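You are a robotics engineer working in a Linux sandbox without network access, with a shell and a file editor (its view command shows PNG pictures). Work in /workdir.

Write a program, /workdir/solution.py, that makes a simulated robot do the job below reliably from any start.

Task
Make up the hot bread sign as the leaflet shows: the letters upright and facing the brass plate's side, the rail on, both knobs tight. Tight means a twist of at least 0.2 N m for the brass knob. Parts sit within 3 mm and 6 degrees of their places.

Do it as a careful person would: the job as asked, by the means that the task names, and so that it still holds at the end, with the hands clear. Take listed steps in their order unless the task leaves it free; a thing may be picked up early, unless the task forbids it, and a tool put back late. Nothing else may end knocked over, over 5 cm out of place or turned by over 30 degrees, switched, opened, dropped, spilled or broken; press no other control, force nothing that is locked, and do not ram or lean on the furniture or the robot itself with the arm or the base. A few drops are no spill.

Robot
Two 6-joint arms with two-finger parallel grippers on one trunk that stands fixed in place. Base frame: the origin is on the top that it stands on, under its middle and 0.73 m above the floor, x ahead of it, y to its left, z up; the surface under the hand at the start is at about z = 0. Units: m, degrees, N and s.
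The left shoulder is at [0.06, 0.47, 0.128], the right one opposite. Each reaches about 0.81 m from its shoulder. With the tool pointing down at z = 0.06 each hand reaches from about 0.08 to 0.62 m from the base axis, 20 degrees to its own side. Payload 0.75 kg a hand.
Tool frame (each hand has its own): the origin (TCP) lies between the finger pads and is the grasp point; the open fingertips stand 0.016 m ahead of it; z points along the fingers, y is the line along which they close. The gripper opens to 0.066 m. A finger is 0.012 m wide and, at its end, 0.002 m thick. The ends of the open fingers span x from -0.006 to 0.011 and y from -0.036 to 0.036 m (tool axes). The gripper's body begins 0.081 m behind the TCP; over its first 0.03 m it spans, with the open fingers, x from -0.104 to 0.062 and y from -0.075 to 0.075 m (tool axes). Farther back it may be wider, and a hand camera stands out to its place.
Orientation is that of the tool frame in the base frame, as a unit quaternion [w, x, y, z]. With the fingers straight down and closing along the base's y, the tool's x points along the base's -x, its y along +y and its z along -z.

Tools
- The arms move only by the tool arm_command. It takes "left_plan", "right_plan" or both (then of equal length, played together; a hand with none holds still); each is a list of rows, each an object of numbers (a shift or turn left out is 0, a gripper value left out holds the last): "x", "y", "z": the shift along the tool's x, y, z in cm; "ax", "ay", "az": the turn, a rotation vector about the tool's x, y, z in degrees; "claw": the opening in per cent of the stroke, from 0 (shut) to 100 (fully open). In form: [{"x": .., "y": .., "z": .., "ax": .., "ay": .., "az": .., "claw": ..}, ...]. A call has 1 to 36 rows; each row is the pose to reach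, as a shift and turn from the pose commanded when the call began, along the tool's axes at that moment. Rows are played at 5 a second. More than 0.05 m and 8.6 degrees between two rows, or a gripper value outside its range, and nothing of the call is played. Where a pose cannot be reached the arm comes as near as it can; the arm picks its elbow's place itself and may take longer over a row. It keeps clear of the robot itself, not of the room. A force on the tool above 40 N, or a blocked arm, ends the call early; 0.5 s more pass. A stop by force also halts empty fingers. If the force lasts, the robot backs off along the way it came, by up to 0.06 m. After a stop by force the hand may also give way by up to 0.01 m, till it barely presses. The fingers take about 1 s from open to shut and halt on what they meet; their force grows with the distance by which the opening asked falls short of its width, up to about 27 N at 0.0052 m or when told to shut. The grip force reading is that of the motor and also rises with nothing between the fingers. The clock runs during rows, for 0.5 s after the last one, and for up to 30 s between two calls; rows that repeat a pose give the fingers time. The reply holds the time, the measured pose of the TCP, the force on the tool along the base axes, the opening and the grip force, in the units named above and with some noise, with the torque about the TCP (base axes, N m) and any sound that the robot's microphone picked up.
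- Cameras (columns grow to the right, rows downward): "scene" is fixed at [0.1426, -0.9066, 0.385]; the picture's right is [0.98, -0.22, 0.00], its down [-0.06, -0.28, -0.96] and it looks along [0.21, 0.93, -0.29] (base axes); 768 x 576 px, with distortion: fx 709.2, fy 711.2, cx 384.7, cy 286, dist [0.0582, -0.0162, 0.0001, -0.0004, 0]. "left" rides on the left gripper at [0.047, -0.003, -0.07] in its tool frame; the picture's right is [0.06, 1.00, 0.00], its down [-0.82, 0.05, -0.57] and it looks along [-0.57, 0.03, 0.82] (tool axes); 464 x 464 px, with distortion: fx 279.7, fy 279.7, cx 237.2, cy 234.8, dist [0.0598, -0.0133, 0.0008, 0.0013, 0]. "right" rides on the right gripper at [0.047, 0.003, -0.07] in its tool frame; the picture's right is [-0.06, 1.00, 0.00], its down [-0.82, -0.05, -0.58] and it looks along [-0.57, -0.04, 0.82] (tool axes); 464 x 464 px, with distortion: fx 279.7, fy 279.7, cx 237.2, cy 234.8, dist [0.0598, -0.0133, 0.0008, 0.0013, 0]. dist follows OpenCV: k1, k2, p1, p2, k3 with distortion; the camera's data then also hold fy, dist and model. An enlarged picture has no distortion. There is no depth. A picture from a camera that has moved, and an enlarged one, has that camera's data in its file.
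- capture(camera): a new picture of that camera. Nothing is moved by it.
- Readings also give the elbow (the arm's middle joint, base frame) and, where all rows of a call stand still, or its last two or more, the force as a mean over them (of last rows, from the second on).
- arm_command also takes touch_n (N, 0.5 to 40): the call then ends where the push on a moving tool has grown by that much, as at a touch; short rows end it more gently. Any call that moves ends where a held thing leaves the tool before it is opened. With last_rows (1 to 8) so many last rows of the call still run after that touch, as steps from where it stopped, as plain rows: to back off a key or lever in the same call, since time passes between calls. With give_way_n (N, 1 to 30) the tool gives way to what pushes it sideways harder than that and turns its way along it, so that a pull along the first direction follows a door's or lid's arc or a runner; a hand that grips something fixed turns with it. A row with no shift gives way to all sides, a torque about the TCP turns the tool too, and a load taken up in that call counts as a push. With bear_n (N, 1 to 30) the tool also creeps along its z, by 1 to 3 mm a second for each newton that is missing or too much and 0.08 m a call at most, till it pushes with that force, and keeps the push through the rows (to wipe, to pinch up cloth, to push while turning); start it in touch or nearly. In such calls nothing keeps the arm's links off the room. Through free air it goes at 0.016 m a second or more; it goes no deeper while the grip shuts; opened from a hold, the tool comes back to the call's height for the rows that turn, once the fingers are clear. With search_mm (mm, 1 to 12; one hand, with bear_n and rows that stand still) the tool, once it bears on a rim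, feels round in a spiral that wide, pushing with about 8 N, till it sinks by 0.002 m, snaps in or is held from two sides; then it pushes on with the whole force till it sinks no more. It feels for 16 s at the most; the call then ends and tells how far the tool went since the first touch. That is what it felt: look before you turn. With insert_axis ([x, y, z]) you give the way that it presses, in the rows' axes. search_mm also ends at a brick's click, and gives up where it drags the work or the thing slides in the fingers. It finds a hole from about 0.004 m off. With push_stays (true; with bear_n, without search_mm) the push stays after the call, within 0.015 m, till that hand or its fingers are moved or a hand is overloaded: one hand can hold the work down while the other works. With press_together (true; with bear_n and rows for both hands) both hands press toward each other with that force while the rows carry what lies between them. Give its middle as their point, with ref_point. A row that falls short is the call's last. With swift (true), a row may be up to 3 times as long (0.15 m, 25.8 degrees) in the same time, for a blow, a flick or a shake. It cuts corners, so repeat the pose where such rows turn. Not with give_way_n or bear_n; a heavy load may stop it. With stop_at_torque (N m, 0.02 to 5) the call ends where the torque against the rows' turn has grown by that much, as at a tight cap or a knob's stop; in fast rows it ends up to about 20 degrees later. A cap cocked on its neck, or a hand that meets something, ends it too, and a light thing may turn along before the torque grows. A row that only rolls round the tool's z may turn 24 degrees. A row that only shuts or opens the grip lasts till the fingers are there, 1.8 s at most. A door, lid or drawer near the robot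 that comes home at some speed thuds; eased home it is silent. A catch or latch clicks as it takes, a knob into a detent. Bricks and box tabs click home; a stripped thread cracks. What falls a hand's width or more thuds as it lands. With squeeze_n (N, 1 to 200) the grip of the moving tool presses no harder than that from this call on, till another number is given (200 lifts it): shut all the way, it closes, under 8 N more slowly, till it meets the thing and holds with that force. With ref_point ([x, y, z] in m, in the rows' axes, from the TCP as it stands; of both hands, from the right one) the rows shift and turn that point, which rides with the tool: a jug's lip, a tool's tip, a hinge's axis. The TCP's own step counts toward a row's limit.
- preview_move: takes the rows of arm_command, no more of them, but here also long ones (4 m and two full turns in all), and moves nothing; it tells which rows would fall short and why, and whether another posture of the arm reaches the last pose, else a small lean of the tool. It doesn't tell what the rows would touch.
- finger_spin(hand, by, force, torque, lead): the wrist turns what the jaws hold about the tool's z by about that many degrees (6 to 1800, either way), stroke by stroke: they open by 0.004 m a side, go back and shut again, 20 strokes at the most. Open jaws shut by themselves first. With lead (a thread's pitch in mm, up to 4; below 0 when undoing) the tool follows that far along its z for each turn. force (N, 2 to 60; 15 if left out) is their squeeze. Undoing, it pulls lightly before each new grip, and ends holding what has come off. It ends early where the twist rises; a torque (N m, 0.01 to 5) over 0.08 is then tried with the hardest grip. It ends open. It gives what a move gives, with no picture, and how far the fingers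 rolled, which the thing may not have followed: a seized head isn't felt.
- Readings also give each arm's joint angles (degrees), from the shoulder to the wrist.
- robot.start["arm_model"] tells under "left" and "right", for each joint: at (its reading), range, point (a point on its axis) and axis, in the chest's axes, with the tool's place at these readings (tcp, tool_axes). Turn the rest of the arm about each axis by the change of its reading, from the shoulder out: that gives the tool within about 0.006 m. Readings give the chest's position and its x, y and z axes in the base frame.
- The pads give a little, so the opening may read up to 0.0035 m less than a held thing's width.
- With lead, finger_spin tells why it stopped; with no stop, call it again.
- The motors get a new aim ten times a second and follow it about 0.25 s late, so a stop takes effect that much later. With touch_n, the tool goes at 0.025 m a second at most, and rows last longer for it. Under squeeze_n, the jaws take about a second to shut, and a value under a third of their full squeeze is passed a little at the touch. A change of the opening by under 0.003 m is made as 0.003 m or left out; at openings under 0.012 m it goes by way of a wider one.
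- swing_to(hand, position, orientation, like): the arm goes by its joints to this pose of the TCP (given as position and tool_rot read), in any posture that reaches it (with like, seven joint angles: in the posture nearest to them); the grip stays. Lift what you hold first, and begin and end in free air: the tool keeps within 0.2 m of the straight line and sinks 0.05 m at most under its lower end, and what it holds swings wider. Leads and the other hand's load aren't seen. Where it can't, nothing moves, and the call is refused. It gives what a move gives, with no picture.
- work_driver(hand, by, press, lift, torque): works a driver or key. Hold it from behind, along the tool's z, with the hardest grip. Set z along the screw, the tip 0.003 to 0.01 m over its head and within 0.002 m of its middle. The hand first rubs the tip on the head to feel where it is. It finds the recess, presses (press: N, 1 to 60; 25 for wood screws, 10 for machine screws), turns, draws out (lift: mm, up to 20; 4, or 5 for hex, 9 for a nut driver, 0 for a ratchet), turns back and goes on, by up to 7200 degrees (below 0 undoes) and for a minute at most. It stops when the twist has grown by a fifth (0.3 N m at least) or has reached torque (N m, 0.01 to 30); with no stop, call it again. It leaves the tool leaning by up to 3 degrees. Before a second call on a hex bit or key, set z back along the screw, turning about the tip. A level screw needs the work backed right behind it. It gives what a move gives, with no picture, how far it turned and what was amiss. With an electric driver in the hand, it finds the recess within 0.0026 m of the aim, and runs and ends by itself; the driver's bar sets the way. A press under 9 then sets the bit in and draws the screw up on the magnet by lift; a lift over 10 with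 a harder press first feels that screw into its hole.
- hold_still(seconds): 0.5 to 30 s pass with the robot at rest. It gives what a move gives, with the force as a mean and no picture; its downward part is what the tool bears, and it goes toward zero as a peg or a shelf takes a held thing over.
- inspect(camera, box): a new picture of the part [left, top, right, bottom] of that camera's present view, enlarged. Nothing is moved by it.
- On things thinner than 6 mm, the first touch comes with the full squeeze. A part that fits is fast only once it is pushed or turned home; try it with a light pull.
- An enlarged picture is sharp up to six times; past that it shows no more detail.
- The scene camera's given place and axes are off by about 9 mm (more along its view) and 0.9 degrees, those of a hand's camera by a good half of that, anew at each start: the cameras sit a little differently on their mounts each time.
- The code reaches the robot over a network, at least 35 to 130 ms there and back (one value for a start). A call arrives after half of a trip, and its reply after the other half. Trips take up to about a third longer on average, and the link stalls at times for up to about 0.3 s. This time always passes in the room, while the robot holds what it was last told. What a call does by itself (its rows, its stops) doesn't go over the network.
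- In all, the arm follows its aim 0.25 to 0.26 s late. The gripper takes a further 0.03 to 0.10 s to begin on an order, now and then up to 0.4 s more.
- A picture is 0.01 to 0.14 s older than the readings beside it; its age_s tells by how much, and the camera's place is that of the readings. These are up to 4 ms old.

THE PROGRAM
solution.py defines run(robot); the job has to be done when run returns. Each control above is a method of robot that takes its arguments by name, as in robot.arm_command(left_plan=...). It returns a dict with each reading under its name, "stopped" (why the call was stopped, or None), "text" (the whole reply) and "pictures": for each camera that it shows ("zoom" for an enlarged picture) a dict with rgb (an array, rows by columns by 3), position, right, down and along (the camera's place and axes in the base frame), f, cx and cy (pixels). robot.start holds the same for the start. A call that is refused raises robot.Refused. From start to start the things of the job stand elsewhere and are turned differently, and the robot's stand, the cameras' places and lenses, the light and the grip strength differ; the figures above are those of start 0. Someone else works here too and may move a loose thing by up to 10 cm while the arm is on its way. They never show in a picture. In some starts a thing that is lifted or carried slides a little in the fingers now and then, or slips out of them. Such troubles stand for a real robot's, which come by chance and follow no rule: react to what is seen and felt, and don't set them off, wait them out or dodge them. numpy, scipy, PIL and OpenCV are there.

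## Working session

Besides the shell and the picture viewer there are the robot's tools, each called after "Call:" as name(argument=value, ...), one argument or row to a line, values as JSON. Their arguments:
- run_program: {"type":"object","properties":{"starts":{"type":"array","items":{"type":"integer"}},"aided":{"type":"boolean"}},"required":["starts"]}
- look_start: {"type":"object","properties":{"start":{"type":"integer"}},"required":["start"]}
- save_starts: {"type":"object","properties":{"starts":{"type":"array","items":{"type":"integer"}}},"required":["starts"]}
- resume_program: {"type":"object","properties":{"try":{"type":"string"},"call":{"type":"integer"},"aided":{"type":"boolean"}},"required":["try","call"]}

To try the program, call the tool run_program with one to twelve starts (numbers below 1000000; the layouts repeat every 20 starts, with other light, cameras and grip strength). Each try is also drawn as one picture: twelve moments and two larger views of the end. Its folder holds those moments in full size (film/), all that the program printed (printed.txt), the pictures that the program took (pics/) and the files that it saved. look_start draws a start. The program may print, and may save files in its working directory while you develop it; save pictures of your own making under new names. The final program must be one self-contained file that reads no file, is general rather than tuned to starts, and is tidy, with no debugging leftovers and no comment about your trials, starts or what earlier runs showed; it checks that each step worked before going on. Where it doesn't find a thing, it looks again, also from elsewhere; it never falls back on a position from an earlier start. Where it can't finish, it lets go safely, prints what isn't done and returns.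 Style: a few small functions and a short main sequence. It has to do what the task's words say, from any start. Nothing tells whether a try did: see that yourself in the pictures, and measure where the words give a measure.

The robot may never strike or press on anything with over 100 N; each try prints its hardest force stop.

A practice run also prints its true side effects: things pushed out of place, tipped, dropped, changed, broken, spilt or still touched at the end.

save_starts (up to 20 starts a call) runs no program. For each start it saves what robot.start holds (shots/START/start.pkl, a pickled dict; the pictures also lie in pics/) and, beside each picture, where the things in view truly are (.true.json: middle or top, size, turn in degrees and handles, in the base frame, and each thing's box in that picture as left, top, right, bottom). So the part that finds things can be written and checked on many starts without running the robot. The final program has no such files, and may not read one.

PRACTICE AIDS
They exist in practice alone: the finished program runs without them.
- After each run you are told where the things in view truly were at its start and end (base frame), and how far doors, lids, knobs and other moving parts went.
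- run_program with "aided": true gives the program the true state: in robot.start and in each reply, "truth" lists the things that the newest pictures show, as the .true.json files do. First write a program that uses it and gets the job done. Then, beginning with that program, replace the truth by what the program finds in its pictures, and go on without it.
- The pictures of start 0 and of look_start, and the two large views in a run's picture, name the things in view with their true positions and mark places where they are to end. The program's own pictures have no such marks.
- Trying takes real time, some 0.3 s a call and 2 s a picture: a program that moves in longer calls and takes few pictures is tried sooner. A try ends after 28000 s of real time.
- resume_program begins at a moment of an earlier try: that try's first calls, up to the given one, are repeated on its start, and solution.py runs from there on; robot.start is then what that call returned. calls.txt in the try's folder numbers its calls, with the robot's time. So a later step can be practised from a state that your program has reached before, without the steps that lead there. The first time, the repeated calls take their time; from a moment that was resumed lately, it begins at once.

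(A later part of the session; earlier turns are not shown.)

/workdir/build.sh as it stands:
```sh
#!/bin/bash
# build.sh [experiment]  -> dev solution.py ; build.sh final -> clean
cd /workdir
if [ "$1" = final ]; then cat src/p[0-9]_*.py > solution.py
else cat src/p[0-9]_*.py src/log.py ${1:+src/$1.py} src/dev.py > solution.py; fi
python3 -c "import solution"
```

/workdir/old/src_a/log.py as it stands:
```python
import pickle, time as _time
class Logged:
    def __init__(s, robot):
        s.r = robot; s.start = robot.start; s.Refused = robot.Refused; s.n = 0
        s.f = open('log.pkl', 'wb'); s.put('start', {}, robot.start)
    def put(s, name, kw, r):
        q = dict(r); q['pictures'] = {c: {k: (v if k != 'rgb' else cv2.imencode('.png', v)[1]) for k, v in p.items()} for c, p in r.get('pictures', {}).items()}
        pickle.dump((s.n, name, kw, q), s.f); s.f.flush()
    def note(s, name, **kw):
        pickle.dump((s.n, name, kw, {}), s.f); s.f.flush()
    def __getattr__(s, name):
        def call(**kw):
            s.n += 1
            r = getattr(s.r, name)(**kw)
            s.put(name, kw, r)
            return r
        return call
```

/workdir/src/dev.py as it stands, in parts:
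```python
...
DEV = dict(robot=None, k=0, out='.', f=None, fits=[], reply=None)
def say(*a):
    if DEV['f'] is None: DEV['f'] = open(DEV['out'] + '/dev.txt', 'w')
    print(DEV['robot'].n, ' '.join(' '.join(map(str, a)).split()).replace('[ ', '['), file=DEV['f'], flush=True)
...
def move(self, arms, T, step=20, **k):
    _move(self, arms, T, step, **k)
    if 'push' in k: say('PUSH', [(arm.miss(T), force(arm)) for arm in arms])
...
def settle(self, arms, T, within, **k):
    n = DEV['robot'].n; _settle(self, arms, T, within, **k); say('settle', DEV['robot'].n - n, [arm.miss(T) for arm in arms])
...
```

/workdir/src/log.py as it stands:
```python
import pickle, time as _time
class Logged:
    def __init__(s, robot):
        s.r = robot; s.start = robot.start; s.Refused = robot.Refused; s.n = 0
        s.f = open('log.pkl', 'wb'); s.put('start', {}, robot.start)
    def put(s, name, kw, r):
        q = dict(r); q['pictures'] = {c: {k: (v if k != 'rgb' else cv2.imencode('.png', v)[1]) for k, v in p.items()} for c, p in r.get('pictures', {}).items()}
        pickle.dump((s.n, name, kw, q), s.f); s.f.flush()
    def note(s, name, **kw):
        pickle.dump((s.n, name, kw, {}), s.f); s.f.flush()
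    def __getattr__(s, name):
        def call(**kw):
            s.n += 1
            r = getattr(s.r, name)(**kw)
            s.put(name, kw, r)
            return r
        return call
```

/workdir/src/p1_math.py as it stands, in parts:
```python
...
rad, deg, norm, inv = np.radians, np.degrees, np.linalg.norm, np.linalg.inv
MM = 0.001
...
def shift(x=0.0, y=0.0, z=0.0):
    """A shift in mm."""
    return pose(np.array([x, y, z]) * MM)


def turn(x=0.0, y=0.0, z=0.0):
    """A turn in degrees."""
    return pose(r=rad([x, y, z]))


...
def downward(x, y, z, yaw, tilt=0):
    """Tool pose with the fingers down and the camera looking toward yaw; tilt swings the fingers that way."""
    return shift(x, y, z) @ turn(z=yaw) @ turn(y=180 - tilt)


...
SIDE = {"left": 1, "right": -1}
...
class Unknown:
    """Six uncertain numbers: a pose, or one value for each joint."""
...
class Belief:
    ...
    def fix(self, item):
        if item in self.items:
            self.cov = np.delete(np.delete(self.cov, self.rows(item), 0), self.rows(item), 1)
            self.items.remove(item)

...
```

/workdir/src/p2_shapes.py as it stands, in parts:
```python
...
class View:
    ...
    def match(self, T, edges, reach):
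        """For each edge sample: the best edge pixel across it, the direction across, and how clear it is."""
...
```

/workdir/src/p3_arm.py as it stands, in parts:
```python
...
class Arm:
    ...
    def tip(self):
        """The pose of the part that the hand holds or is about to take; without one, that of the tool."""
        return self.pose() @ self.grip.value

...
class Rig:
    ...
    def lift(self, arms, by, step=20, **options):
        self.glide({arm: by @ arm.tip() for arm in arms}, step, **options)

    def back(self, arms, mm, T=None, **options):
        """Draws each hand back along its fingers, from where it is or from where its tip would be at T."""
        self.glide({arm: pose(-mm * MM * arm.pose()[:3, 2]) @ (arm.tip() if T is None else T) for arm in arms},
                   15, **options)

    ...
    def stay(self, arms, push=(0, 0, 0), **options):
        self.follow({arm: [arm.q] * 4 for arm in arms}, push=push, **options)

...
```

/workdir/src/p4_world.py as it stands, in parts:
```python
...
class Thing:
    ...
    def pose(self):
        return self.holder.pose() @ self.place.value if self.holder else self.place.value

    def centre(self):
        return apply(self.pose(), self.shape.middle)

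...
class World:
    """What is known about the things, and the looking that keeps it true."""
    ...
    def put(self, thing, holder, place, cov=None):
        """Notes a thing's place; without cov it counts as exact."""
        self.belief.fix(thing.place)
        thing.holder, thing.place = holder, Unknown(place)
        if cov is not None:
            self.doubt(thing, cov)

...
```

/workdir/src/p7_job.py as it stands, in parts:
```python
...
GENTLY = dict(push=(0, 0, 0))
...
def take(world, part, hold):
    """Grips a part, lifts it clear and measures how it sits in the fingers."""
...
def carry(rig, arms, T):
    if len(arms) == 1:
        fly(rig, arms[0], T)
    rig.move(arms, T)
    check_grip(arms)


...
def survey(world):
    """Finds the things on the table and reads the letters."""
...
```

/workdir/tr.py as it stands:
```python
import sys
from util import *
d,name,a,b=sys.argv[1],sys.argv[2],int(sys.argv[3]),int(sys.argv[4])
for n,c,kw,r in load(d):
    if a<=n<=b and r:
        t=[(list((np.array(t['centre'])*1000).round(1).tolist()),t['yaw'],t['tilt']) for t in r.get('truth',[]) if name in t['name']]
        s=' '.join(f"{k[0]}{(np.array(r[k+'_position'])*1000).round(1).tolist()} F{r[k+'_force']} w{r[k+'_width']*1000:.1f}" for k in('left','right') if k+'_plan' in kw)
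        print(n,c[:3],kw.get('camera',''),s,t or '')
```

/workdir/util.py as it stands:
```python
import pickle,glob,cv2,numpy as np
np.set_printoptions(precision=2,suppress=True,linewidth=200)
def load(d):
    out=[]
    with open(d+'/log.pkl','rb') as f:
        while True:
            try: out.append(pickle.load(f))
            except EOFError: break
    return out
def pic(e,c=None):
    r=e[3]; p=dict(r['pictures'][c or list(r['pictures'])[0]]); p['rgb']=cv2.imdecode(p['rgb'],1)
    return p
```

```bash
cd /workdir && awk '$1>=425 && $1<=458' runs/021_start121/dev.txt | cut -c1-260; python3 tr.py runs/021_start121 "letter e" 440 457 | cut -c1-260
```

```text
427 settle 3 [array([-0.32, 0.02, -0.02])]
428 PUSH [(array([0.91, -0.27, 1.26]), [1.8, -5.1, 5.2])]
429 PUSH [(array([1.27, -0.26, 2.07]), [1.5, -4.2, 5.2])]
429 let go at [119.3 -0.3 16.1] [-0.2 -0.1 -0. ] [(0.0081, [1.5, -4.2, 5.2])]
432 l sees tile 1.00/41 d[0.1 0. 0.5] [-0.1 -0. -0.2] -> [119. -0. 16.3] [-0.1 0. -0.1]
432 ROUTE tile E from [348.8 420.7 6. ] [-0. 0. -90.] stops 1 to [150. 0. 0.] [0. 0. 180.] {'left': '[-3. 0. 50.] [180. 0. -0.]'} 0.9
435 l sees letter rack 1.00/133 d[-0.9 0. -0.2] [-0. 0.2 -0.2] -> [378.9 374.8 -0. ] [-0. 0. -90.]
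437 l sees letter rack 0.91/115 d[-0.2 0.4 -0.4] [-0.1 0. -0.1] -> [378.9 374.8 -0. ] [-0. 0. -90.]
438 settle 1 [array([-0.47, -0.54, -0.14])]
442 l sees tile 1.00/62 d[-0.1 0.4 0. ] [-0.2 0.2 0.2] -> [3.3 -0.4 49.6] [179.8 -0.2 -0.2]
445 settle 0 [array([0.95, -0.35, -0.01])]
446 l MISSES base 0.45/178 0.45/178 -> [258.4 41.2 0.1] [0. 0. -73.4]
446 l sees tile 0.82/62 0.83/62 d[-0. 0. 0.1] [0. 0.1 -0. ] -> [3.3 -0.4 49.4] [179.8 -0.2 -0.2]
447 settle 1 [array([0.72, -0.2 , 0.2 ])]
448 l sees base 0.66/99 0.65/102 d[0. 0.3 -0.2] [-0. 0.1 -0.1] -> [258.5 41.2 0.1] [0. 0. -73.4]
448 l sees tile 0.82/62 0.85/62 d[-0. 0. 0.] [0. 0. 0.] -> [3.2 -0.4 49.4] [179.8 -0.3 -0.2]
449 settle 1 [array([0.5 , 0.26, 0.46])]
450 PUSH [(array([0.58, 0.19, 2.78]), [0.5, -10.6, 14.1])]
450 let go at [8.6 -116.3 0.7] [-0. 0.2 -106.5] [(0.0078, [0.5, -10.6, 14.1])]
452 ROUTE tile E from [150. 0. 0.] [0. 0. 180.] stops 0 to [302.8 -107.3 16. ] [0. 0. -73.4] {'right': '[-3. 0. 50.] [180. 0. -0.]'} 0.0
456 r MISSES tile 0.38/86 0.21/86 -> [150. 0. 0.] [0. 0. 180.]
456 TROUBLE the tile is no longer where it was
440 arm  l[359.9, 425.3, 80.4] F[0.7, -1.3, -10.3] w7.8 [([359.0, 423.0, 60.0], -90.0, 1), ([279.0, 0.0, 45.0], -74.0, 0)]
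441 arm  l[359.5, 425.2, 116.0] F[1.5, -0.5, -8.4] w7.8 [([358.0, 422.0, 95.0], -91.0, 1), ([279.0, 0.0, 45.0], -74.0, 0)]
442 cap left  [([358.0, 422.0, 96.0], -91.0, 1), ([279.0, 0.0, 45.0], -74.0, 0)]
443 arm  l[357.6, 426.9, 194.3] F[1.3, 0.2, -8.7] w7.8 [([357.0, 423.0, 174.0], -91.0, 1), ([279.0, 0.0, 45.0], -74.0, 0)]
444 arm  l[157.3, -7.4, 195.1] F[-2.4, 19.8, -7.8] w7.8 [([158.0, 3.0, 176.0], 180.0, 1), ([279.0, 0.0, 45.0], -74.0, 0)]
445 arm  l[155.8, -6.1, 107.6] F[0.8, -2.5, 5.1] w7.8 [([157.0, 5.0, 88.0], 179.0, 0), ([279.0, 0.0, 45.0], -74.0, 0)]
446 cap left  [([157.0, 5.0, 88.0], 179.0, 0), ([279.0, 0.0, 45.0], -74.0, 0)]
447 arm  l[155.8, -6.3, 62.6] F[0.4, -3.3, 5.6] w7.8 [([157.0, 5.0, 44.0], 179.0, 0), ([279.0, 0.0, 45.0], -74.0, 0)]
448 cap left  [([157.0, 5.0, 43.0], 179.0, 0), ([279.0, 0.0, 45.0], -74.0, 0)]
449 arm  l[156.0, -6.7, 51.6] F[-0.2, -3.0, 5.5] w7.8 [([158.0, 5.0, 32.0], 180.0, 0), ([279.0, 0.0, 45.0], -74.0, 0)]
450 arm  l[155.9, -6.7, 47.9] F[0.5, -10.6, 14.1] w7.8 [([158.0, 5.0, 29.0], 180.0, 2), ([279.0, 0.0, 45.0], -74.0, 0)]
451 arm  l[156.5, -6.0, 47.3] F[0.2, 3.2, -4.4] w25.7 [([158.0, 11.0, 29.0], 179.0, 11), ([279.0, 0.0, 45.0], -74.0, 0)]
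452 arm  l[157.0, -5.8, 86.5] F[0.7, 0.1, -7.9] w25.7 [([158.0, 42.0, 12.0], 179.0, 108), ([279.0, 0.0, 45.0], -74.0, 0)]
453 arm  l[157.3, -4.7, 192.7] F[-2.0, 12.4, -7.1] w25.7 [([156.0, 40.0, 5.0], -180.0, 90), ([279.0, 0.0, 45.0], -74.0, 0)]
454 arm  l[268.5, 496.1, 301.5] F[8.6, -1.1, 6.0] w25.7 [([156.0, 40.0, 5.0], -180.0, 90), ([279.0, 0.0, 45.0], -74.0, 0)]
455 arm  r[165.5, 0.4, 192.7] F[-4.9, -24.4, -10.8] w26.0 [([156.0, 40.0, 5.0], -180.0, 90), ([279.0, 0.0, 45.0], -74.0, 0)]
456 cap right  [([156.0, 40.0, 5.0], -180.0, 90), ([279.0, 0.0, 45.0], -74.0, 0)]
457 arm  l[267.5, 496.4, 301.1] F[-2.9, -0.9, -4.5] w35.7 [([156.0, 40.0, 5.0], -180.0, 90), ([279.0, 0.0, 45.0], -74.0, 0)]
```

```bash
cd /workdir && python3 tr.py runs/021_start113 "letter n" 438 456 | cut -c1-200; ls runs/021_start110/pics | sed -n '80,100p' | tr '\n' ' '; python3 - <<'E'
from util import *
for n,c,kw,r in load('runs/021_start110'):
    if n in (260,261): print(n,kw,r['text'][:900])
E
```

```text
438 arm  l[149.2, 0.8, 109.1] F[-0.5, -3.7, 6.4] w7.8 [([148.0, 2.0, 92.0], 179.0, 0)]
439 cap left  [([148.0, 2.0, 92.0], 179.0, 0)]
440 arm  l[149.1, 0.8, 62.3] F[0.2, -4.1, 5.5] w7.8 [([148.0, 2.0, 45.0], 180.0, 0)]
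441 cap left  [([148.0, 2.0, 45.0], 180.0, 0)]
442 arm  l[149.4, 1.4, 50.5] F[0.5, -4.5, 5.8] w7.8 [([148.0, 2.0, 33.0], 180.0, 0)]
443 arm  l[149.1, 0.9, 45.8] F[0.1, -2.4, 9.4] w7.8 [([148.0, 2.0, 29.0], 180.0, 0)]
444 arm  l[149.0, 0.8, 46.6] F[-2.3, 13.3, -4.9] w25.9 [([148.0, 10.0, 30.0], 179.0, 1)]
445 arm  l[149.2, -0.0, 85.8] F[-0.2, 1.3, -9.3] w25.9 [([148.0, 10.0, 69.0], 178.0, 2)]
446 arm  l[151.1, 0.5, 188.4] F[-3.1, 18.2, -9.8] w25.9 [([149.0, 10.0, 172.0], 178.0, 2)]
447 arm  l[252.4, 492.6, 299.3] F[10.1, -0.4, 6.9] w25.9 [([250.0, 481.0, 280.0], -2.0, 2)]
448 arm  r[147.3, 4.4, 193.8] F[-4.4, -21.0, -9.4] w25.9 [([249.0, 482.0, 280.0], -2.0, 2)]
449 cap right  [([249.0, 482.0, 280.0], -2.0, 2)]
450 arm  l[251.4, 492.6, 299.3] F[2.9, 1.4, 0.6] w35.9 [([211.0, 506.0, 14.0], 86.0, 91)]
451 arm  r[147.0, 5.0, 194.8] F[0.8, 0.8, 0.1] w35.9 [([213.0, 517.0, 5.0], 77.0, 90)]
452 arm  l[250.5, 490.8, 349.7] F[-6.8, 0.4, -13.7] w35.9 r[147.0, 4.5, 243.8] F[-4.0, -25.1, -12.0] w35.9 [([213.0, 517.0, 5.0], 77.0, 90)]
453 arm  l[253.1, 494.6, 298.9] F[9.8, -0.4, 10.6] w35.9 [([213.0, 517.0, 5.0], 77.0, 90)]
454 arm  r[200.6, -146.9, 339.3] F[5.3, 15.0, 10.5] w65.9 [([213.0, 517.0, 5.0], 77.0, 90)]
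455 cap right  [([213.0, 517.0, 5.0], 77.0, 90)]
456 arm  r[261.4, -487.6, 298.7] F[10.7, 0.5, 7.3] w65.9 [([213.0, 517.0, 5.0], 77.0, 90)]
121_right.png 124_right.json 124_right.png 129_right.json 129_right.png 134_right.json 134_right.png 135_right.json 135_right.png 137_right.json 137_right.png 146_right.json 146_right.png 150_right.json 150_right.png 152_right.json 152_right.png 158_right.json 158_right.png 163_right.json 163_right.png 260 {'right_plan': [{'x': -0.20584887497978877, 'y': 0.27669152214684567, 'z': -1.5433402720699854, 'ax': -1.4619457598556185, 'ay': -0.9778766777743343, 'az': 0.08714964128584263, 'claw': 39.39393939393939}, {'x': -0.20584887497979293, 'y': 0.27669152214684567, 'z': -1.5433402720699854, 'ax': -1.4619457598556187, 'ay': -0.9778766777743338, 'az': 0.08714964128584263, 'claw': 39.39393939393939}, {'x': -0.20584887497979293, 'y': 0.27669152214684567, 'z': -1.5433402720699854, 'ax': -1.4619457598556187, 'ay': -0.9778766777743338, 'az': 0.08714964128584263, 'claw': 39.39393939393939}, {'x': -0.20584887497979293, 'y': 0.27669152214684567, 'z': -1.5433402720699854, 'ax': -1.4619457598556187, 'ay': -0.9778766777743338, 'az': 0.08714964128584263, 'claw': 39.39393939393939}]} t: 401.9
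left_position: [0.264, 0.4855, 0.2994]
left_tool_rot: [0.012, 0.004, 1.0, -0.017]
left_force: [9.5, -0.2, 6.9]
left_mean force: [9.67, -0.14, 6.27]
left_wrist_torque: [0.13, -0.3, -0.03]
left_width: 0.0262
left_grasp_force: 0.1
left_joint angles: [-6.4, -28.2, 0.0, 103.1, 2.2, 104.0, -6.3]
left_elbow: [-0.0291, 0.46, 0.421]
right_position: [0.1029, 0.0059, 0.0489]
right_tool_rot: [0.002, -0.261, 0.965, 0.015]
right_force: [1.2, 5.4, -0.8]
right_mean force: [-0.06, 1.92, -1.37]
right_wrist_torque: [-0.06, 0.09, -0.02]
right_width: 0.0257
right_grasp_force: 0.2
right_joint angles: [84.7, 28.4, 0.0, 84.2, 0.4, 65.8, 54.2]
right_elbow: [0.078, -0.2761, 0.3641]
right joints allow a turn about the tool's z of: [120.0, -130.0]
chest position: [-0.0, -0.0, 0.128]
chest axes: [[1.0, 0.0, 0.0], [0.0, 1.0, 0.0], [0.0, 0.0, 1.0]]
261 {'right_plan': [{'x': -0.27665191751207324, 'y': 0.34669411107427495, 'z': -2.6559735811656764, 'ax': -1.129618795865382, 'ay': -0.861378389705815, 'az': -0.0005927638924269103}, {'x': -0.28151407681124146, 'y': 0.35240555174272936, 'z': -3.989332418917254, 'ax': -1.1205852245159214, 'ay': -0.859128043315684, 'az': 0.01283301251625545}, {'x': -0.2861440211838692, 'y': 0.35800539295314304, 'z': -5.322701447255315, 'ax': -1.1123527972982932, 'ay': -0.857127973416909, 'az': 0.02643935176936097}]} t: 403.1
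left_position: [0.264, 0.4855, 0.2994]
left_tool_rot: [0.012, 0.004, 1.0, -0.017]
left_force: [10.2, -0.9, 6.4]
left_wrist_torque: [0.1, -0.34, 0.0]
left_width: 0.0262
left_grasp_force: 0.0
left_joint angles: [-6.4, -28.2, 0.0, 103.1, 2.2, 104.0, -6.3]
left_elbow: [-0.0291, 0.46, 0.421]
right_position: [0.1029, 0.0068, 0.0906]
right_tool_rot: [0.003, -0.261, 0.965, 0.017]
right_force: [-1.0, -0.5, -8.8]
right_wrist_torque: [0.31, -0.01, -0.01]
right_width: 0.0257
right_grasp_force: 0.0
right_joint angles: [84.7, 25.7, 0.0, 80.2, 0.4, 72.2, 54.2]
right_elbow: [0.0771, -0.287, 0.3728]
right joints allow a turn about the tool's z of: [120.0, -230.0]
chest position: [-0.0, -0.0, 0.128]
chest axes: [[1.0, 0.0, 0.0], [0.0, 1.0, 0.0], [0.0, 0.0, 1.0]]
```

```bash
cd /workdir && awk '$1>=505 && $1<=525' runs/021_start115/dev.txt | cut -c1-230; python3 tr.py runs/021_start115 "knob" 512 524 | cut -c1-200; echo; awk '$1>=925 && $1<=985' runs/021_start114/dev.txt | cut -c1-230; python3 tr.py runs/021_start114 "knob" 936 962 | cut -c1-200
```

```text
509 r sees knob 1.00/62 d[-0.8 -1.3 -0.5] [-0.1 0. 2.7] -> [484.1 -339.9 -0. ] [-0. -0. 4.6]
511 r sees knob 0.88/62 d[-1. 0.3 -1.1] [-0. -0. 2.4] -> [483.6 -339.8 -0.1] [0. -0. 7.]
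514 settle 3 [array([0.37, 0.11, 1.02])]
518 r sees knob 0.96/36 d[0. -0.2 -0.4] [-0. 0.1 -0. ] -> [-0.3 -0.2 21.7] [180. -0.1 -180. ]
519 REPLY {'stopped': 'stopped in row 5 (right hand): the held thing left the tool; the commanded pose is now the measured one', 'stopped in row 5 (right hand)': 'the held thing left the tool; the commanded pose is now the measure
520 TROUBLE the arm fell short: stopped in row 5 (right hand): the held thing left the tool; the commanded pose is now the measured one
521 REPLY {'heard': 'thud, thud, thud, thud'}
521 let go at [327. 240.5 150.2] [-0.3 -0.1 100.7] [(0.0, [-9.9, -2.0, -7.7])]
512 arm  r[469.4, -347.5, 19.3] F[2.1, 1.1, 6.4] w38.5 [([547.0, 297.0, 13.0], -4.0, 0), ([470.0, -346.0, 13.0], -41.0, 0)]
513 arm  r[470.6, -347.1, 21.9] F[18.0, 5.1, -3.9] w38.5 [([547.0, 297.0, 13.0], -4.0, 0), ([470.0, -346.0, 13.0], -41.0, 0)]
514 arm  r[470.1, -347.2, 21.7] F[-2.1, -0.8, 5.1] w38.5 [([547.0, 297.0, 13.0], -4.0, 0), ([470.0, -346.0, 13.0], -41.0, 0)]
515 arm  r[469.6, -347.7, 21.1] F[2.8, 0.5, -0.6] w24.3 [([547.0, 297.0, 13.0], -4.0, 0), ([470.0, -347.0, 13.0], -40.0, 0)]
516 arm  r[470.2, -347.5, 46.4] F[-0.3, -0.8, -11.0] w24.3 [([547.0, 297.0, 13.0], -4.0, 0), ([471.0, -347.0, 38.0], -40.0, 0)]
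517 arm  r[470.6, -347.2, 81.4] F[0.2, -0.1, -10.2] w24.3 [([547.0, 297.0, 13.0], -4.0, 0), ([471.0, -347.0, 73.0], -40.0, 0)]
518 cap right  [([547.0, 297.0, 13.0], -4.0, 0), ([471.0, -347.0, 73.0], -40.0, 0)]
519 arm  r[470.9, -347.7, 172.1] F[7.6, 2.7, 5.1] w0.0 [([547.0, 297.0, 13.0], -4.0, 0), ([725.0, -274.0, 13.0], 119.0, 90)]
520 swi   [([547.0, 297.0, 13.0], -4.0, 0), ([783.0, -301.0, -170.0], -114.0, 69)]
521 arm  l[253.5, 480.8, 299.9] F[-5.3, -1.7, -5.0] w48.5 [([547.0, 297.0, 13.0], -4.0, 0), ([669.0, 508.0, -714.0], -33.0, 47)]
522 arm  r[470.5, -348.1, 172.1] F[4.2, 0.8, 1.5] w38.0 [([547.0, 297.0, 13.0], -4.0, 0), ([657.0, 461.0, -717.0], 3.0, 151)]
523 arm  l[255.6, 481.6, 349.0] F[-7.7, -0.8, -11.9] w48.5 r[470.2, -348.4, 223.0] F[-9.1, -2.5, -9.5] w38.0 [([547.0, 297.0, 13.0], -4.0, 0), ([657.0, 461.0, -717.0], 3.0, 151)]
524 arm  r[248.0, -491.6, 298.5] F[10.2, -1.1, 7.4] w38.0 [([547.0, 297.0, 13.0], -4.0, 0), ([657.0, 461.0, -717.0], 3.0, 151)]

927 l MISSES knob 0.12/50 0.73/45 -> [10.5 0. 22.1] [-166.9 -21.5 147.5]
931 settle 1 [array([-1.09, -0.74, -0.1 ])]
932 l MISSES base 0.00/0 -> [288.9 7.6 0. ] [0. -0. -95.3]
932 l sees knob 0.69/45 0.78/44 d[2.7 -1.7 4.4] [-0.8 -1.2 0. ] -> [5.7 -0.1 19.6] [-167.7 -20.3 147.8]
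933 settle 1 [array([-1.69, -1.66, -1.55])]
934 l MISSES base 0.00/0 -> [288.9 7.6 0. ] [0. -0. -95.3]
934 l sees knob 0.76/45 0.76/45 d[-0.1 0.1 0.1] [0.1 0.2 -0. ] -> [5.7 -0.1 19.4] [-167.6 -20.4 147.8]
939 settle 5 [array([-0.43, -1.03, -0.73])]
940 PUSH [(array([0.44, 1.66, 3.17]), [5.5, -6.4, 11.4])]
940 let go at [21.4 -136.2 1. ] [0.2 -0.8 -25. ] [(0.0246, [5.5, -6.4, 11.4])]
942 ROUTE knob from [150. 0. 0.] [0. 0. -120.] stops 0 to [306.6 198.8 91. ] [-0. 0. 24.7] {'left': '[0. 0. 21.] [180. 0. 180.]'} 0.2
945 l sees knob 1.00/62 d[-0.5 1.9 -0.2] [0.1 0. 0.1] -> [151.3 -0.3 -0. ] [0. -0. -119.9]
947 l sees knob 0.69/62 0.72/62 d[0.5 -0. -0.3] [-0. 0. -0.2] -> [151.1 -0.5 -0. ] [-0. -0. -120.1]
952 settle 5 [array([-0.44, 0.69, 0.26])]
956 l MISSES knob 0.02/37 0.66/62 -> [-2.1 0. 21.3] [180. 0. 180.]
957 REPLY {'stopped': 'stopped in row 1 (left hand): the held thing left the tool; the commanded pose is now the measured one', 'stopped in row 1 (left hand)': 'the held thing left the tool; the commanded pose is now the measured 
958 TROUBLE the arm fell short: stopped in row 1 (left hand): the held thing left the tool; the commanded pose is now the measured one
958 let go at [21.4 -129. 69.5] [0. -1.2 -24.9] [(0.0, [2.0, -10.0, -0.2])]
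964 recognise base 1 True 0.66/379 0.71/383 [296. 16. 0.] [0. 0. 84.]
967 recognise base 2 True 0.66/379 0.54/356 0.71/383 0.61/353 [290.7 17.5 -0. ] [0. 0. -95.1]
969 r sees base 0.69/471 0.69/472 d[1.5 -0.7 0.9] [0.1 0. 0. ] -> [290. 16.8 0. ] [0. 0. -95.1]
972 recognise knob 1 True 0.63/62 [112. 0. 0.] [0. 0. 0.]
975 recognise knob 2 True 0.63/62 1.00/62 [110.5 0.1 0. ] [-0. 0. 1.6]
975 ROUTE knob from [110.5 0.1 0. ] [-0. 0. 1.6] stops 0 to [307. 208.1 91. ] [-0. -0. 54.9] {'left': '[0. 0. 21.] [180. 0. 150.]'} 0.2
977 l sees knob 0.93/62 d[-1.2 -0.8 0.2] [-0. 0.1 1.7] -> [110. -0.5 0. ] [0. -0. 3.3]
979 l MISSES knob 0.50/62 0.52/62 -> [110. -0.5 0. ] [0. -0. 3.3]
979 TROUBLE the knob is no longer where it was
936 arm  l[146.2, 8.5, 27.5] F[-6.5, 17.5, 0.3] w24.6 [([139.0, 1.0, 15.0], 14.0, 2), ([265.0, -176.0, 98.0], 155.0, 0)]
937 arm  l[151.7, 8.2, 28.3] F[-4.7, 13.2, -0.4] w24.6 [([144.0, 1.0, 16.0], 14.0, 1), ([265.0, -176.0, 98.0], 155.0, 0)]
938 arm  l[148.6, 6.2, 32.0] F[8.4, -19.1, -4.5] w24.6 [([141.0, -2.0, 20.0], 14.0, 1), ([265.0, -176.0, 98.0], 155.0, 0)]
939 arm  l[147.9, 7.7, 27.5] F[-5.3, 11.2, 0.6] w24.6 [([140.0, 0.0, 15.0], 14.0, 1), ([265.0, -176.0, 98.0], 155.0, 0)]
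940 arm  l[149.8, 5.9, 25.3] F[5.5, -6.4, 11.4] w24.6 [([142.0, -2.0, 13.0], 14.0, 1), ([265.0, -176.0, 98.0], 155.0, 0)]
941 arm  l[152.0, 7.1, 25.2] F[-4.6, 7.3, -1.8] w37.6 [([142.0, -2.0, 13.0], 14.0, 0), ([265.0, -176.0, 98.0], 155.0, 0)]
942 arm  l[167.2, 17.1, 62.8] F[-2.8, 2.5, -9.3] w37.6 [([142.0, -2.0, 13.0], 14.0, 0), ([265.0, -176.0, 98.0], 155.0, 0)]
943 arm  l[171.6, 21.7, 200.0] F[-1.8, 2.9, -9.4] w37.6 [([142.0, -2.0, 13.0], 14.0, 0), ([265.0, -176.0, 98.0], 155.0, 0)]
944 arm  l[147.7, 10.4, 197.8] F[-3.9, 22.9, -9.8] w37.6 [([142.0, -2.0, 13.0], 14.0, 0), ([265.0, -176.0, 98.0], 155.0, 0)]
945 cap left  [([142.0, -2.0, 13.0], 14.0, 0), ([265.0, -176.0, 98.0], 155.0, 0)]
946 arm  l[153.0, 9.4, 56.1] F[1.2, -5.2, 5.6] w37.6 [([142.0, -2.0, 13.0], 14.0, 0), ([265.0, -176.0, 98.0], 155.0, 0)]
947 cap left  [([142.0, -2.0, 13.0], 14.0, 0), ([265.0, -176.0, 98.0], 155.0, 0)]
948 arm  l[146.8, 8.3, 20.9] F[2.0, -6.0, 6.1] w37.6 [([142.0, -2.0, 13.0], 14.0, 0), ([265.0, -176.0, 98.0], 155.0, 0)]
949 arm  l[150.6, 8.7, 22.1] F[-0.9, 4.4, -6.0] w37.6 [([142.0, -2.0, 13.0], 14.0, 0), ([265.0, -176.0, 98.0], 155.0, 0)]
950 arm  l[149.7, 7.6, 24.2] F[5.3, -20.7, -3.2] w37.6 [([142.0, -2.0, 13.0], 14.0, 0), ([265.0, -176.0, 98.0], 155.0, 0)]
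951 arm  l[152.0, 8.7, 22.3] F[-1.6, 7.1, 2.6] w37.6 [([142.0, -2.0, 13.0], 14.0, 0), ([265.0, -176.0, 98.0], 155.0, 0)]
952 arm  l[150.0, 8.7, 22.1] F[0.7, 0.3, 0.9] w37.6 [([142.0, -2.0, 13.0], 14.0, 0), ([265.0, -176.0, 98.0], 155.0, 0)]
953 arm  l[151.7, 9.5, 22.2] F[0.8, -6.8, 1.0] w24.5 [([144.0, -1.0, 13.0], 14.0, 1), ([265.0, -176.0, 98.0], 155.0, 0)]
954 arm  l[154.1, 9.9, 48.8] F[-0.2, 3.6, -10.3] w24.5 [([147.0, -1.0, 40.0], 14.0, 1), ([265.0, -176.0, 98.0], 155.0, 0)]
955 arm  l[156.9, 10.0, 85.3] F[-1.4, 2.8, -8.7] w25.4 [([150.0, -1.0, 53.0], 15.0, 0), ([265.0, -176.0, 98.0], 155.0, 0)]
956 cap left  [([150.0, -1.0, 14.0], 14.0, 6), ([265.0, -176.0, 98.0], 155.0, 0)]
957 arm  l[157.0, 10.0, 91.6] F[2.5, -10.2, 2.8] w0.0 [([101.0, -2.0, 13.0], -19.0, 153), ([265.0, -176.0, 98.0], 155.0, 0)]
958 swi   [([101.0, -3.0, 13.0], -18.0, 151), ([265.0, -176.0, 98.0], 155.0, 0)]
959 arm  l[157.4, 9.1, 91.6] F[2.3, -9.3, 1.2] w38.0 [([101.0, -3.0, 13.0], -18.0, 151), ([265.0, -176.0, 98.0], 155.0, 0)]
960 arm  r[255.2, -490.2, 297.1] F[-0.5, -0.2, 6.9] w48.2 [([101.0, -3.0, 13.0], -18.0, 151), ([265.0, -176.0, 98.0], 155.0, 0)]
961 arm  l[155.5, 10.1, 141.9] F[-1.7, 2.0, -9.3] w38.0 r[257.9, -489.8, 340.9] F[-8.2, 1.7, -11.8] w48.2 [([101.0, -3.0, 13.0], -18.0, 151), ([265.0, -176.0, 98.0], 155.0, 0)]
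962 arm  l[155.5, 10.3, 194.0] F[-2.8, 11.0, -8.8] w38.0 [([101.0, -3.0, 13.0], -18.0, 151), ([265.0, -176.0, 98.0], 155.0, 0)]
```

```bash
cd /workdir && cat > slides.py <<'E'
"""true movement of the held part relative to the hand, per carry"""
import sys,glob
from util import *
from scipy.spatial.transform import Rotation as R
for d in sorted(sum((glob.glob(f'runs/{g}_*') for g in sys.argv[1:]),[])):
    out=[]; last={}
    for n,c,kw,r in load(d):
        if not r or 'truth' not in r or 'left_position' not in r: continue
        for s in('left','right'):
            p=np.array(r[s+'_position']); w,x,y,z=r[s+'_tool_rot']; M=R.from_quat([x,y,z,w]).as_matrix()
            T=[t for t in r['truth'] if 'tile' in t['name'] or 'knob' in t['name']]
            if r[s+'_grasp_force']<8 or not T: last.pop(s,None); continue
            t=min(T,key=lambda t:np.linalg.norm(t['centre']-p)); q=M.T@(t['centre']-p)*1000
            if s in last and np.linalg.norm(last[s][1])<40 and abs(q[2]-last[s][1][2])>2.6: out.append(f"{n}:{last[s][0][-6:]}{(q-last[s][1]).round().astype(int).tolist()}")
            last[s]=(t['name'],q)
    print(d[5:],*out)
E
python3 slides.py 018 021
```

```text
018_start100 99:p tile[2, -9, 3] 162:a tile[-8, -2, 3]
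018_start101
018_start102 74:p tile[0, -2, 11] 152:o tile[0, 1, 3] 252:e tile[0, 1, 9]
018_start103 351:n tile[10, 9, -3] 446:e tile[-1, 1, 31]
018_start104 436:e tile[0, 1, 3]
018_start105 78:p tile[-2, -5, 10] 126:a tile[-10, -8, 8] 150:o tile[-8, -4, 10] 202:u tile[-9, 0, 6] 231:e tile[-7, -3, 5] 316:t tile[8, -10, -3] 366:e tile[8, -9, -5]
018_start106 125:a tile[2, -13, -3] 182:o tile[8, -4, -5] 517:e tile[6, 10, 3]
018_start107 670:p tile[1, 0, -20] 692:s knob[7, -5, -3]
018_start108 70:p tile[-2, 0, 3] 117:a tile[-2, -2, 4] 325:u tile[-4, -1, 3] 352:e tile[-5, 0, 3]
018_start109 527:s knob[3, -6, 3] 531:s knob[-7, -58, 178]
018_start111 86:p tile[0, -1, 5] 173:a tile[0, -1, 3] 217:o tile[-1, -1, 3] 372:e tile[2, -2, 3] 423:t tile[-3, -2, 4]
018_start112 196:o tile[-1, 2, 3]
021_start110 206:q tile[-1, 0, 4]
021_start113 247:p tile[-9, -5, -3]
021_start114 229:q tile[-5, -3, 3] 281:e tile[-1, 0, 4] 929:s knob[-5, 10, 11]
021_start115 80:p tile[2, 2, 6] 131:a tile[2, 4, 3] 182:o tile[1, 0, 3] 222:q tile[-2, -8, 3] 324:e tile[-7, 1, 3] 349:n tile[-11, 2, 6] 378:t tile[6, -5, 5] 436:e tile[6, -10, 7] 519:s knob[246, -44, 130]
021_start116 166:q tile[1, 1, 3] 170:q tile[1, 0, 4]
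021_start117 87:p tile[-25, 6, 5] 196:a tile[-26, -2, 5] 255:o tile[-6, -3, 4] 337:q tile[-6, 0, 9] 374:u tile[-6, 5, 4] 403:e tile[-7, 0, 4] 436:n tile[-5, 2, 4] 465:t tile[-3, 4, 5] 500:e tile[-2, 2, 6]
021_start118
021_start119 164:a tile[16, -3, -3] 432:t tile[2, 0, 5] 462:t tile[-2, 0, 3]
021_start120 245:q tile[4, 4, -3] 341:n tile[6, 4, -5] 370:t tile[2, -5, -5] 429:e tile[0, -5, -5]
021_start121
021_start122 362:e tile[1, -1, 5]
021_start127 130:a tile[21, 3, -3] 656:s knob[-7, 2, -3]
```

```bash
cd /workdir && cat > slides.py <<'E'
"""in-hand corrections over 2 mm"""
import sys,glob,re
import numpy as np
for d in sorted(sum((glob.glob(f'runs/{g}_*') for g in sys.argv[1:]),[])):
    out=[]
    for l in open(d+'/dev.txt'):
        m=re.match(r'(\d+) \w sees (tile|knob|rail) .* d\[(.*?)\] \[(.*?)\] -> \[(.*?)\] \[(.*?)\]',l)
        if m:
            v=[np.array(m[k].split(),float) for k in(3,4,5,6)]
            if abs(v[3][0])>120 and np.linalg.norm(v[0])>2 and (m[2]!='rail' or abs(v[0][2])>2): out.append(f"{m[1]}:{m[2][0]}{v[0].round().astype(int).tolist()}{v[1][1]:.0f}°")
        if 'TROUBLE the arm' in l and 'left the' in l: out.append(l.split()[0]+':LEFT')
    print(d[5:],*out)
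E
python3 slides.py 018 021;  python3 tr.py runs/018_start109 "knob" 524 534 | cut -c1-200
```

```text
018_start100
018_start101 99:t[3, 1, -1]-1° 147:t[3, 0, -1]-2° 151:t[-2, 0, 1]2°
018_start102 76:t[0, 0, -10]-1° 154:t[0, 1, -4]-1° 254:t[-2, 1, -9]3° 520:r[0, 0, -3]1°
018_start103 259:t[-2, 0, -1]3° 431:r[0, -2, 4]-1° 438:r[1, 1, 16]-0° 449:r[-1, -1, 10]4° 453:LEFT
018_start104 173:t[0, 1, 2]0°
018_start105 81:t[0, 0, -3]-1° 152:t[-1, 0, -5]-0° 296:t[2, 1, -2]0° 345:t[2, 1, -3]-1° 400:r[-2, 0, 4]-0° 423:r[0, 0, 6]2° 436:r[0, 0, 3]-1° 506:r[-1, 1, -5]-1° 507:r[-1, 2, 13]0° 516:LEFT
018_start106 495:t[0, 0, -3]0° 553:r[0, 0, 2]1°
018_start107 241:t[7, 1, 0]-8° 245:t[-7, 0, 3]8° 557:r[-1, 0, 3]-0° 563:r[0, 0, 2]1° 619:r[0, 0, 4]-1° 640:r[-2, 1, 8]-2° 662:r[-2, -1, 11]-0° 690:k[0, 0, 2]-0° 865:k[-1, 0, 2]-1°
018_start108 518:k[2, -1, -5]-2°
018_start109 419:k[3, 0, -2]-1° 525:k[3, 4, 2]-3° 532:LEFT
018_start111 484:r[0, 0, -2]0° 488:r[0, -1, 6]-2° 557:r[0, 0, 6]-1° 601:LEFT
018_start112
021_start110 224:t[-1, 0, -2]1°
021_start113
021_start114 152:t[1, 0, -2]1° 206:t[-2, 0, -3]0° 283:t[0, 1, -4]1° 333:t[-2, 1, -1]1° 338:t[2, 0, 1]-1° 432:t[-3, 1, -1]3° 437:t[2, 0, 1]-2° 502:r[-1, 0, -3]3° 522:r[1, 1, 2]-1° 523:r[0, -1, 5]2° 932:k[3, -2, 4]-1° 958:LEFT
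021_start115 84:t[0, 0, -4]-0° 184:t[-1, 1, -3]0° 520:LEFT
021_start116 222:t[0, 0, -2]1°
021_start117 353:t[2, 0, -4]-2° 502:t[0, 0, -3]1° 560:r[-1, 0, 3]-1°
021_start118 457:t[3, 0, 0]-4° 523:r[0, 0, 4]-1°
021_start119 220:t[-2, 0, -5]4° 249:t[6, 0, 3]-6° 394:t[2, 0, -3]-4° 439:t[0, 0, -4]-0° 529:t[3, 1, 0]-3° 989:k[2, 0, 0]-0°
021_start120 164:t[6, 0, -2]-5° 166:t[1, 0, -2]2° 181:t[-1, 1, 2]1° 304:t[-3, 1, -8]3° 318:t[4, -1, 1]-2° 392:t[-5, 1, 2]7° 397:t[2, 0, 1]-2° 400:t[3, 0, 0]-4° 450:t[-4, 1, 0]5° 457:t[2, 0, 0]-3°
021_start121
021_start122 376:t[0, 2, -3]-0° 550:r[0, 0, 3]-1° 682:r[0, 0, 2]0° 723:r[0, 0, 3]0°
021_start127
524 arm  r[193.2, -265.4, 154.9] F[3.0, 8.0, -20.9] w24.8 [([107.0, 297.0, 13.0], 139.0, 0), ([191.0, -265.0, 150.0], 33.0, 7)]
525 cap right  [([107.0, 297.0, 13.0], 139.0, 0), ([191.0, -265.0, 151.0], 33.0, 7)]
526 arm  r[193.2, -265.7, 189.1] F[3.3, 6.6, -21.1] w24.8 [([107.0, 297.0, 13.0], 139.0, 0), ([191.0, -265.0, 184.0], 33.0, 12)]
527 arm  r[208.5, -265.6, 193.1] F[0.2, 1.7, -18.2] w25.7 [([107.0, 297.0, 13.0], 139.0, 0), ([211.0, -263.0, 185.0], 88.0, 12)]
528 arm  r[208.6, -268.6, 165.9] F[-0.9, -4.1, -0.3] w25.3 [([107.0, 297.0, 13.0], 139.0, 0), ([211.0, -266.0, 157.0], 90.0, 8)]
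529 cap right  [([107.0, 297.0, 13.0], 139.0, 0), ([211.0, -267.0, 156.0], 90.0, 8)]
530 arm  r[207.5, -269.7, 191.9] F[3.2, 7.0, -21.9] w25.7 [([107.0, 297.0, 13.0], 139.0, 0), ([210.0, -267.0, 182.0], 90.0, 12)]
531 arm  r[261.5, -460.7, 291.0] F[0.8, -1.8, 2.6] w0.0 [([107.0, 297.0, 13.0], 139.0, 0), ([285.0, -512.0, 102.0], -5.0, 0)]
532 swi   [([107.0, 297.0, 13.0], 139.0, 0), ([285.0, -512.0, 102.0], -5.0, 0)]
```

```bash
cd /workdir && cat > src/e15.py <<'E'


def run(robot):
    world = World(robot); rig = world.rig
    survey(world)
    rng = np.random.default_rng(int(abs(robot.start['left_position'][0]) * 1e4 + robot.start['pictures']['left']['rgb'].sum() % 1000))
    def truth(T, letter):
        L = [t for t in DEV['reply']['truth'] if 'tile' in t['name']]
        t = min(L, key=lambda t: norm(t['centre'] - T[:3, 3])); return np.array(t['centre']) * 1000, t['yaw'], t['tilt']
    for letter, y in zip(rng.permutation(list('UNEPT')), (-100, 0, 100)):
        tile = next(t for t in world.tiles if t.letter == letter)
        side = 'left' if tile.centre()[1] > 0 else 'right'
        T = shift(150, y * 0.6 + 30 * SIDE[side], 0) @ turn(z=180)
        T = shift(110 + (y + 100) * 0.45, 40 * SIDE[side], 0) @ turn(z=180)
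        grip = downward(0, 0, 50, 180) @ shift(x=-3)
        arms = take(world, tile, {side: grip}); arm = arms[0]
        carry(rig, arms, shift(z=60) @ T); rig.settle(arms, shift(z=15) @ T, 4); rig.settle(arms, shift(z=4) @ T, 1.5)
        rig.move(arms, shift(z=-1) @ T, 1.5, **GENTLY)
        c0, yaw0, _ = truth(T, letter); T0 = arm.tip(); T0[2, 3] = 0; g0 = arm.grip.value
        world.belief.fix(arm.grip); arm.load = None; world.put(tile, None, T)
        arm.grip = Unknown(np.eye(4)); squeeze = 200
        for k in range(60):
            c, yaw, tilt = truth(T, letter)
            P = pose((c - c0) * MM * (1, 1, 0)) @ T0 @ turn(z=yaw - yaw0)
            rel = (inv(P) @ arm.pose())[:3, 3] * 1000
            w = arm.width
            rig.stay(arms, opening=0.013)
            rig.lift(arms, shift(z=5), 5, **GENTLY)
            c2, _, tilt = truth(T, letter)
            stuck = c2[2] > 31
            say('TRIAL', letter, squeeze, rel.round(1).tolist(), w, int(stuck), (c2 - c).tolist(), tilt)
            if tilt > 30: break
            if stuck:
                for how in ('down', 'side', 'regrip', 'down', 'side'):
                    if how == 'down': rig.lift(arms, shift(z=-10), 2, **GENTLY)
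                    if how == 'side': rig.lift(arms, shift(z=-7), 2, **GENTLY); rig.lift(arms, shift(x=4, z=-3), 2, **GENTLY)
                    if how == 'regrip': rig.lift(arms, shift(z=-5), 2, **GENTLY); rig.stay(arms, opening=0); rig.stay(arms, opening=0.013)
                    rig.lift(arms, shift(z=5), 5, **GENTLY)
                    c2, _, tilt = truth(T, letter); say('FREE', how, c2.tolist(), tilt)
                    if c2[2] < 31: break
                if tilt > 30: break
            P = pose((c2 - c0) * MM * (1, 1, 0)) @ T0 @ turn(z=yaw - yaw0)
            rig.move(arms, P @ shift(rng.uniform(-4, 4), 0, rng.uniform(-4, 6)) @ grip, 4, opening=0.018)
            squeeze = int(rng.choice([200, 200, 10]))
            rig.stay(arms, opening=0, squeeze_n=squeeze)
            if k % 2: rig.lift(arms, shift(z=8), 4, **GENTLY); rig.lift(arms, shift(z=-9), 2, **GENTLY)
        rig.stay(arms, opening=0.026, squeeze_n=200); rig.back(arms, 50)
E
./build.sh e15
```

```text
(no output)
```

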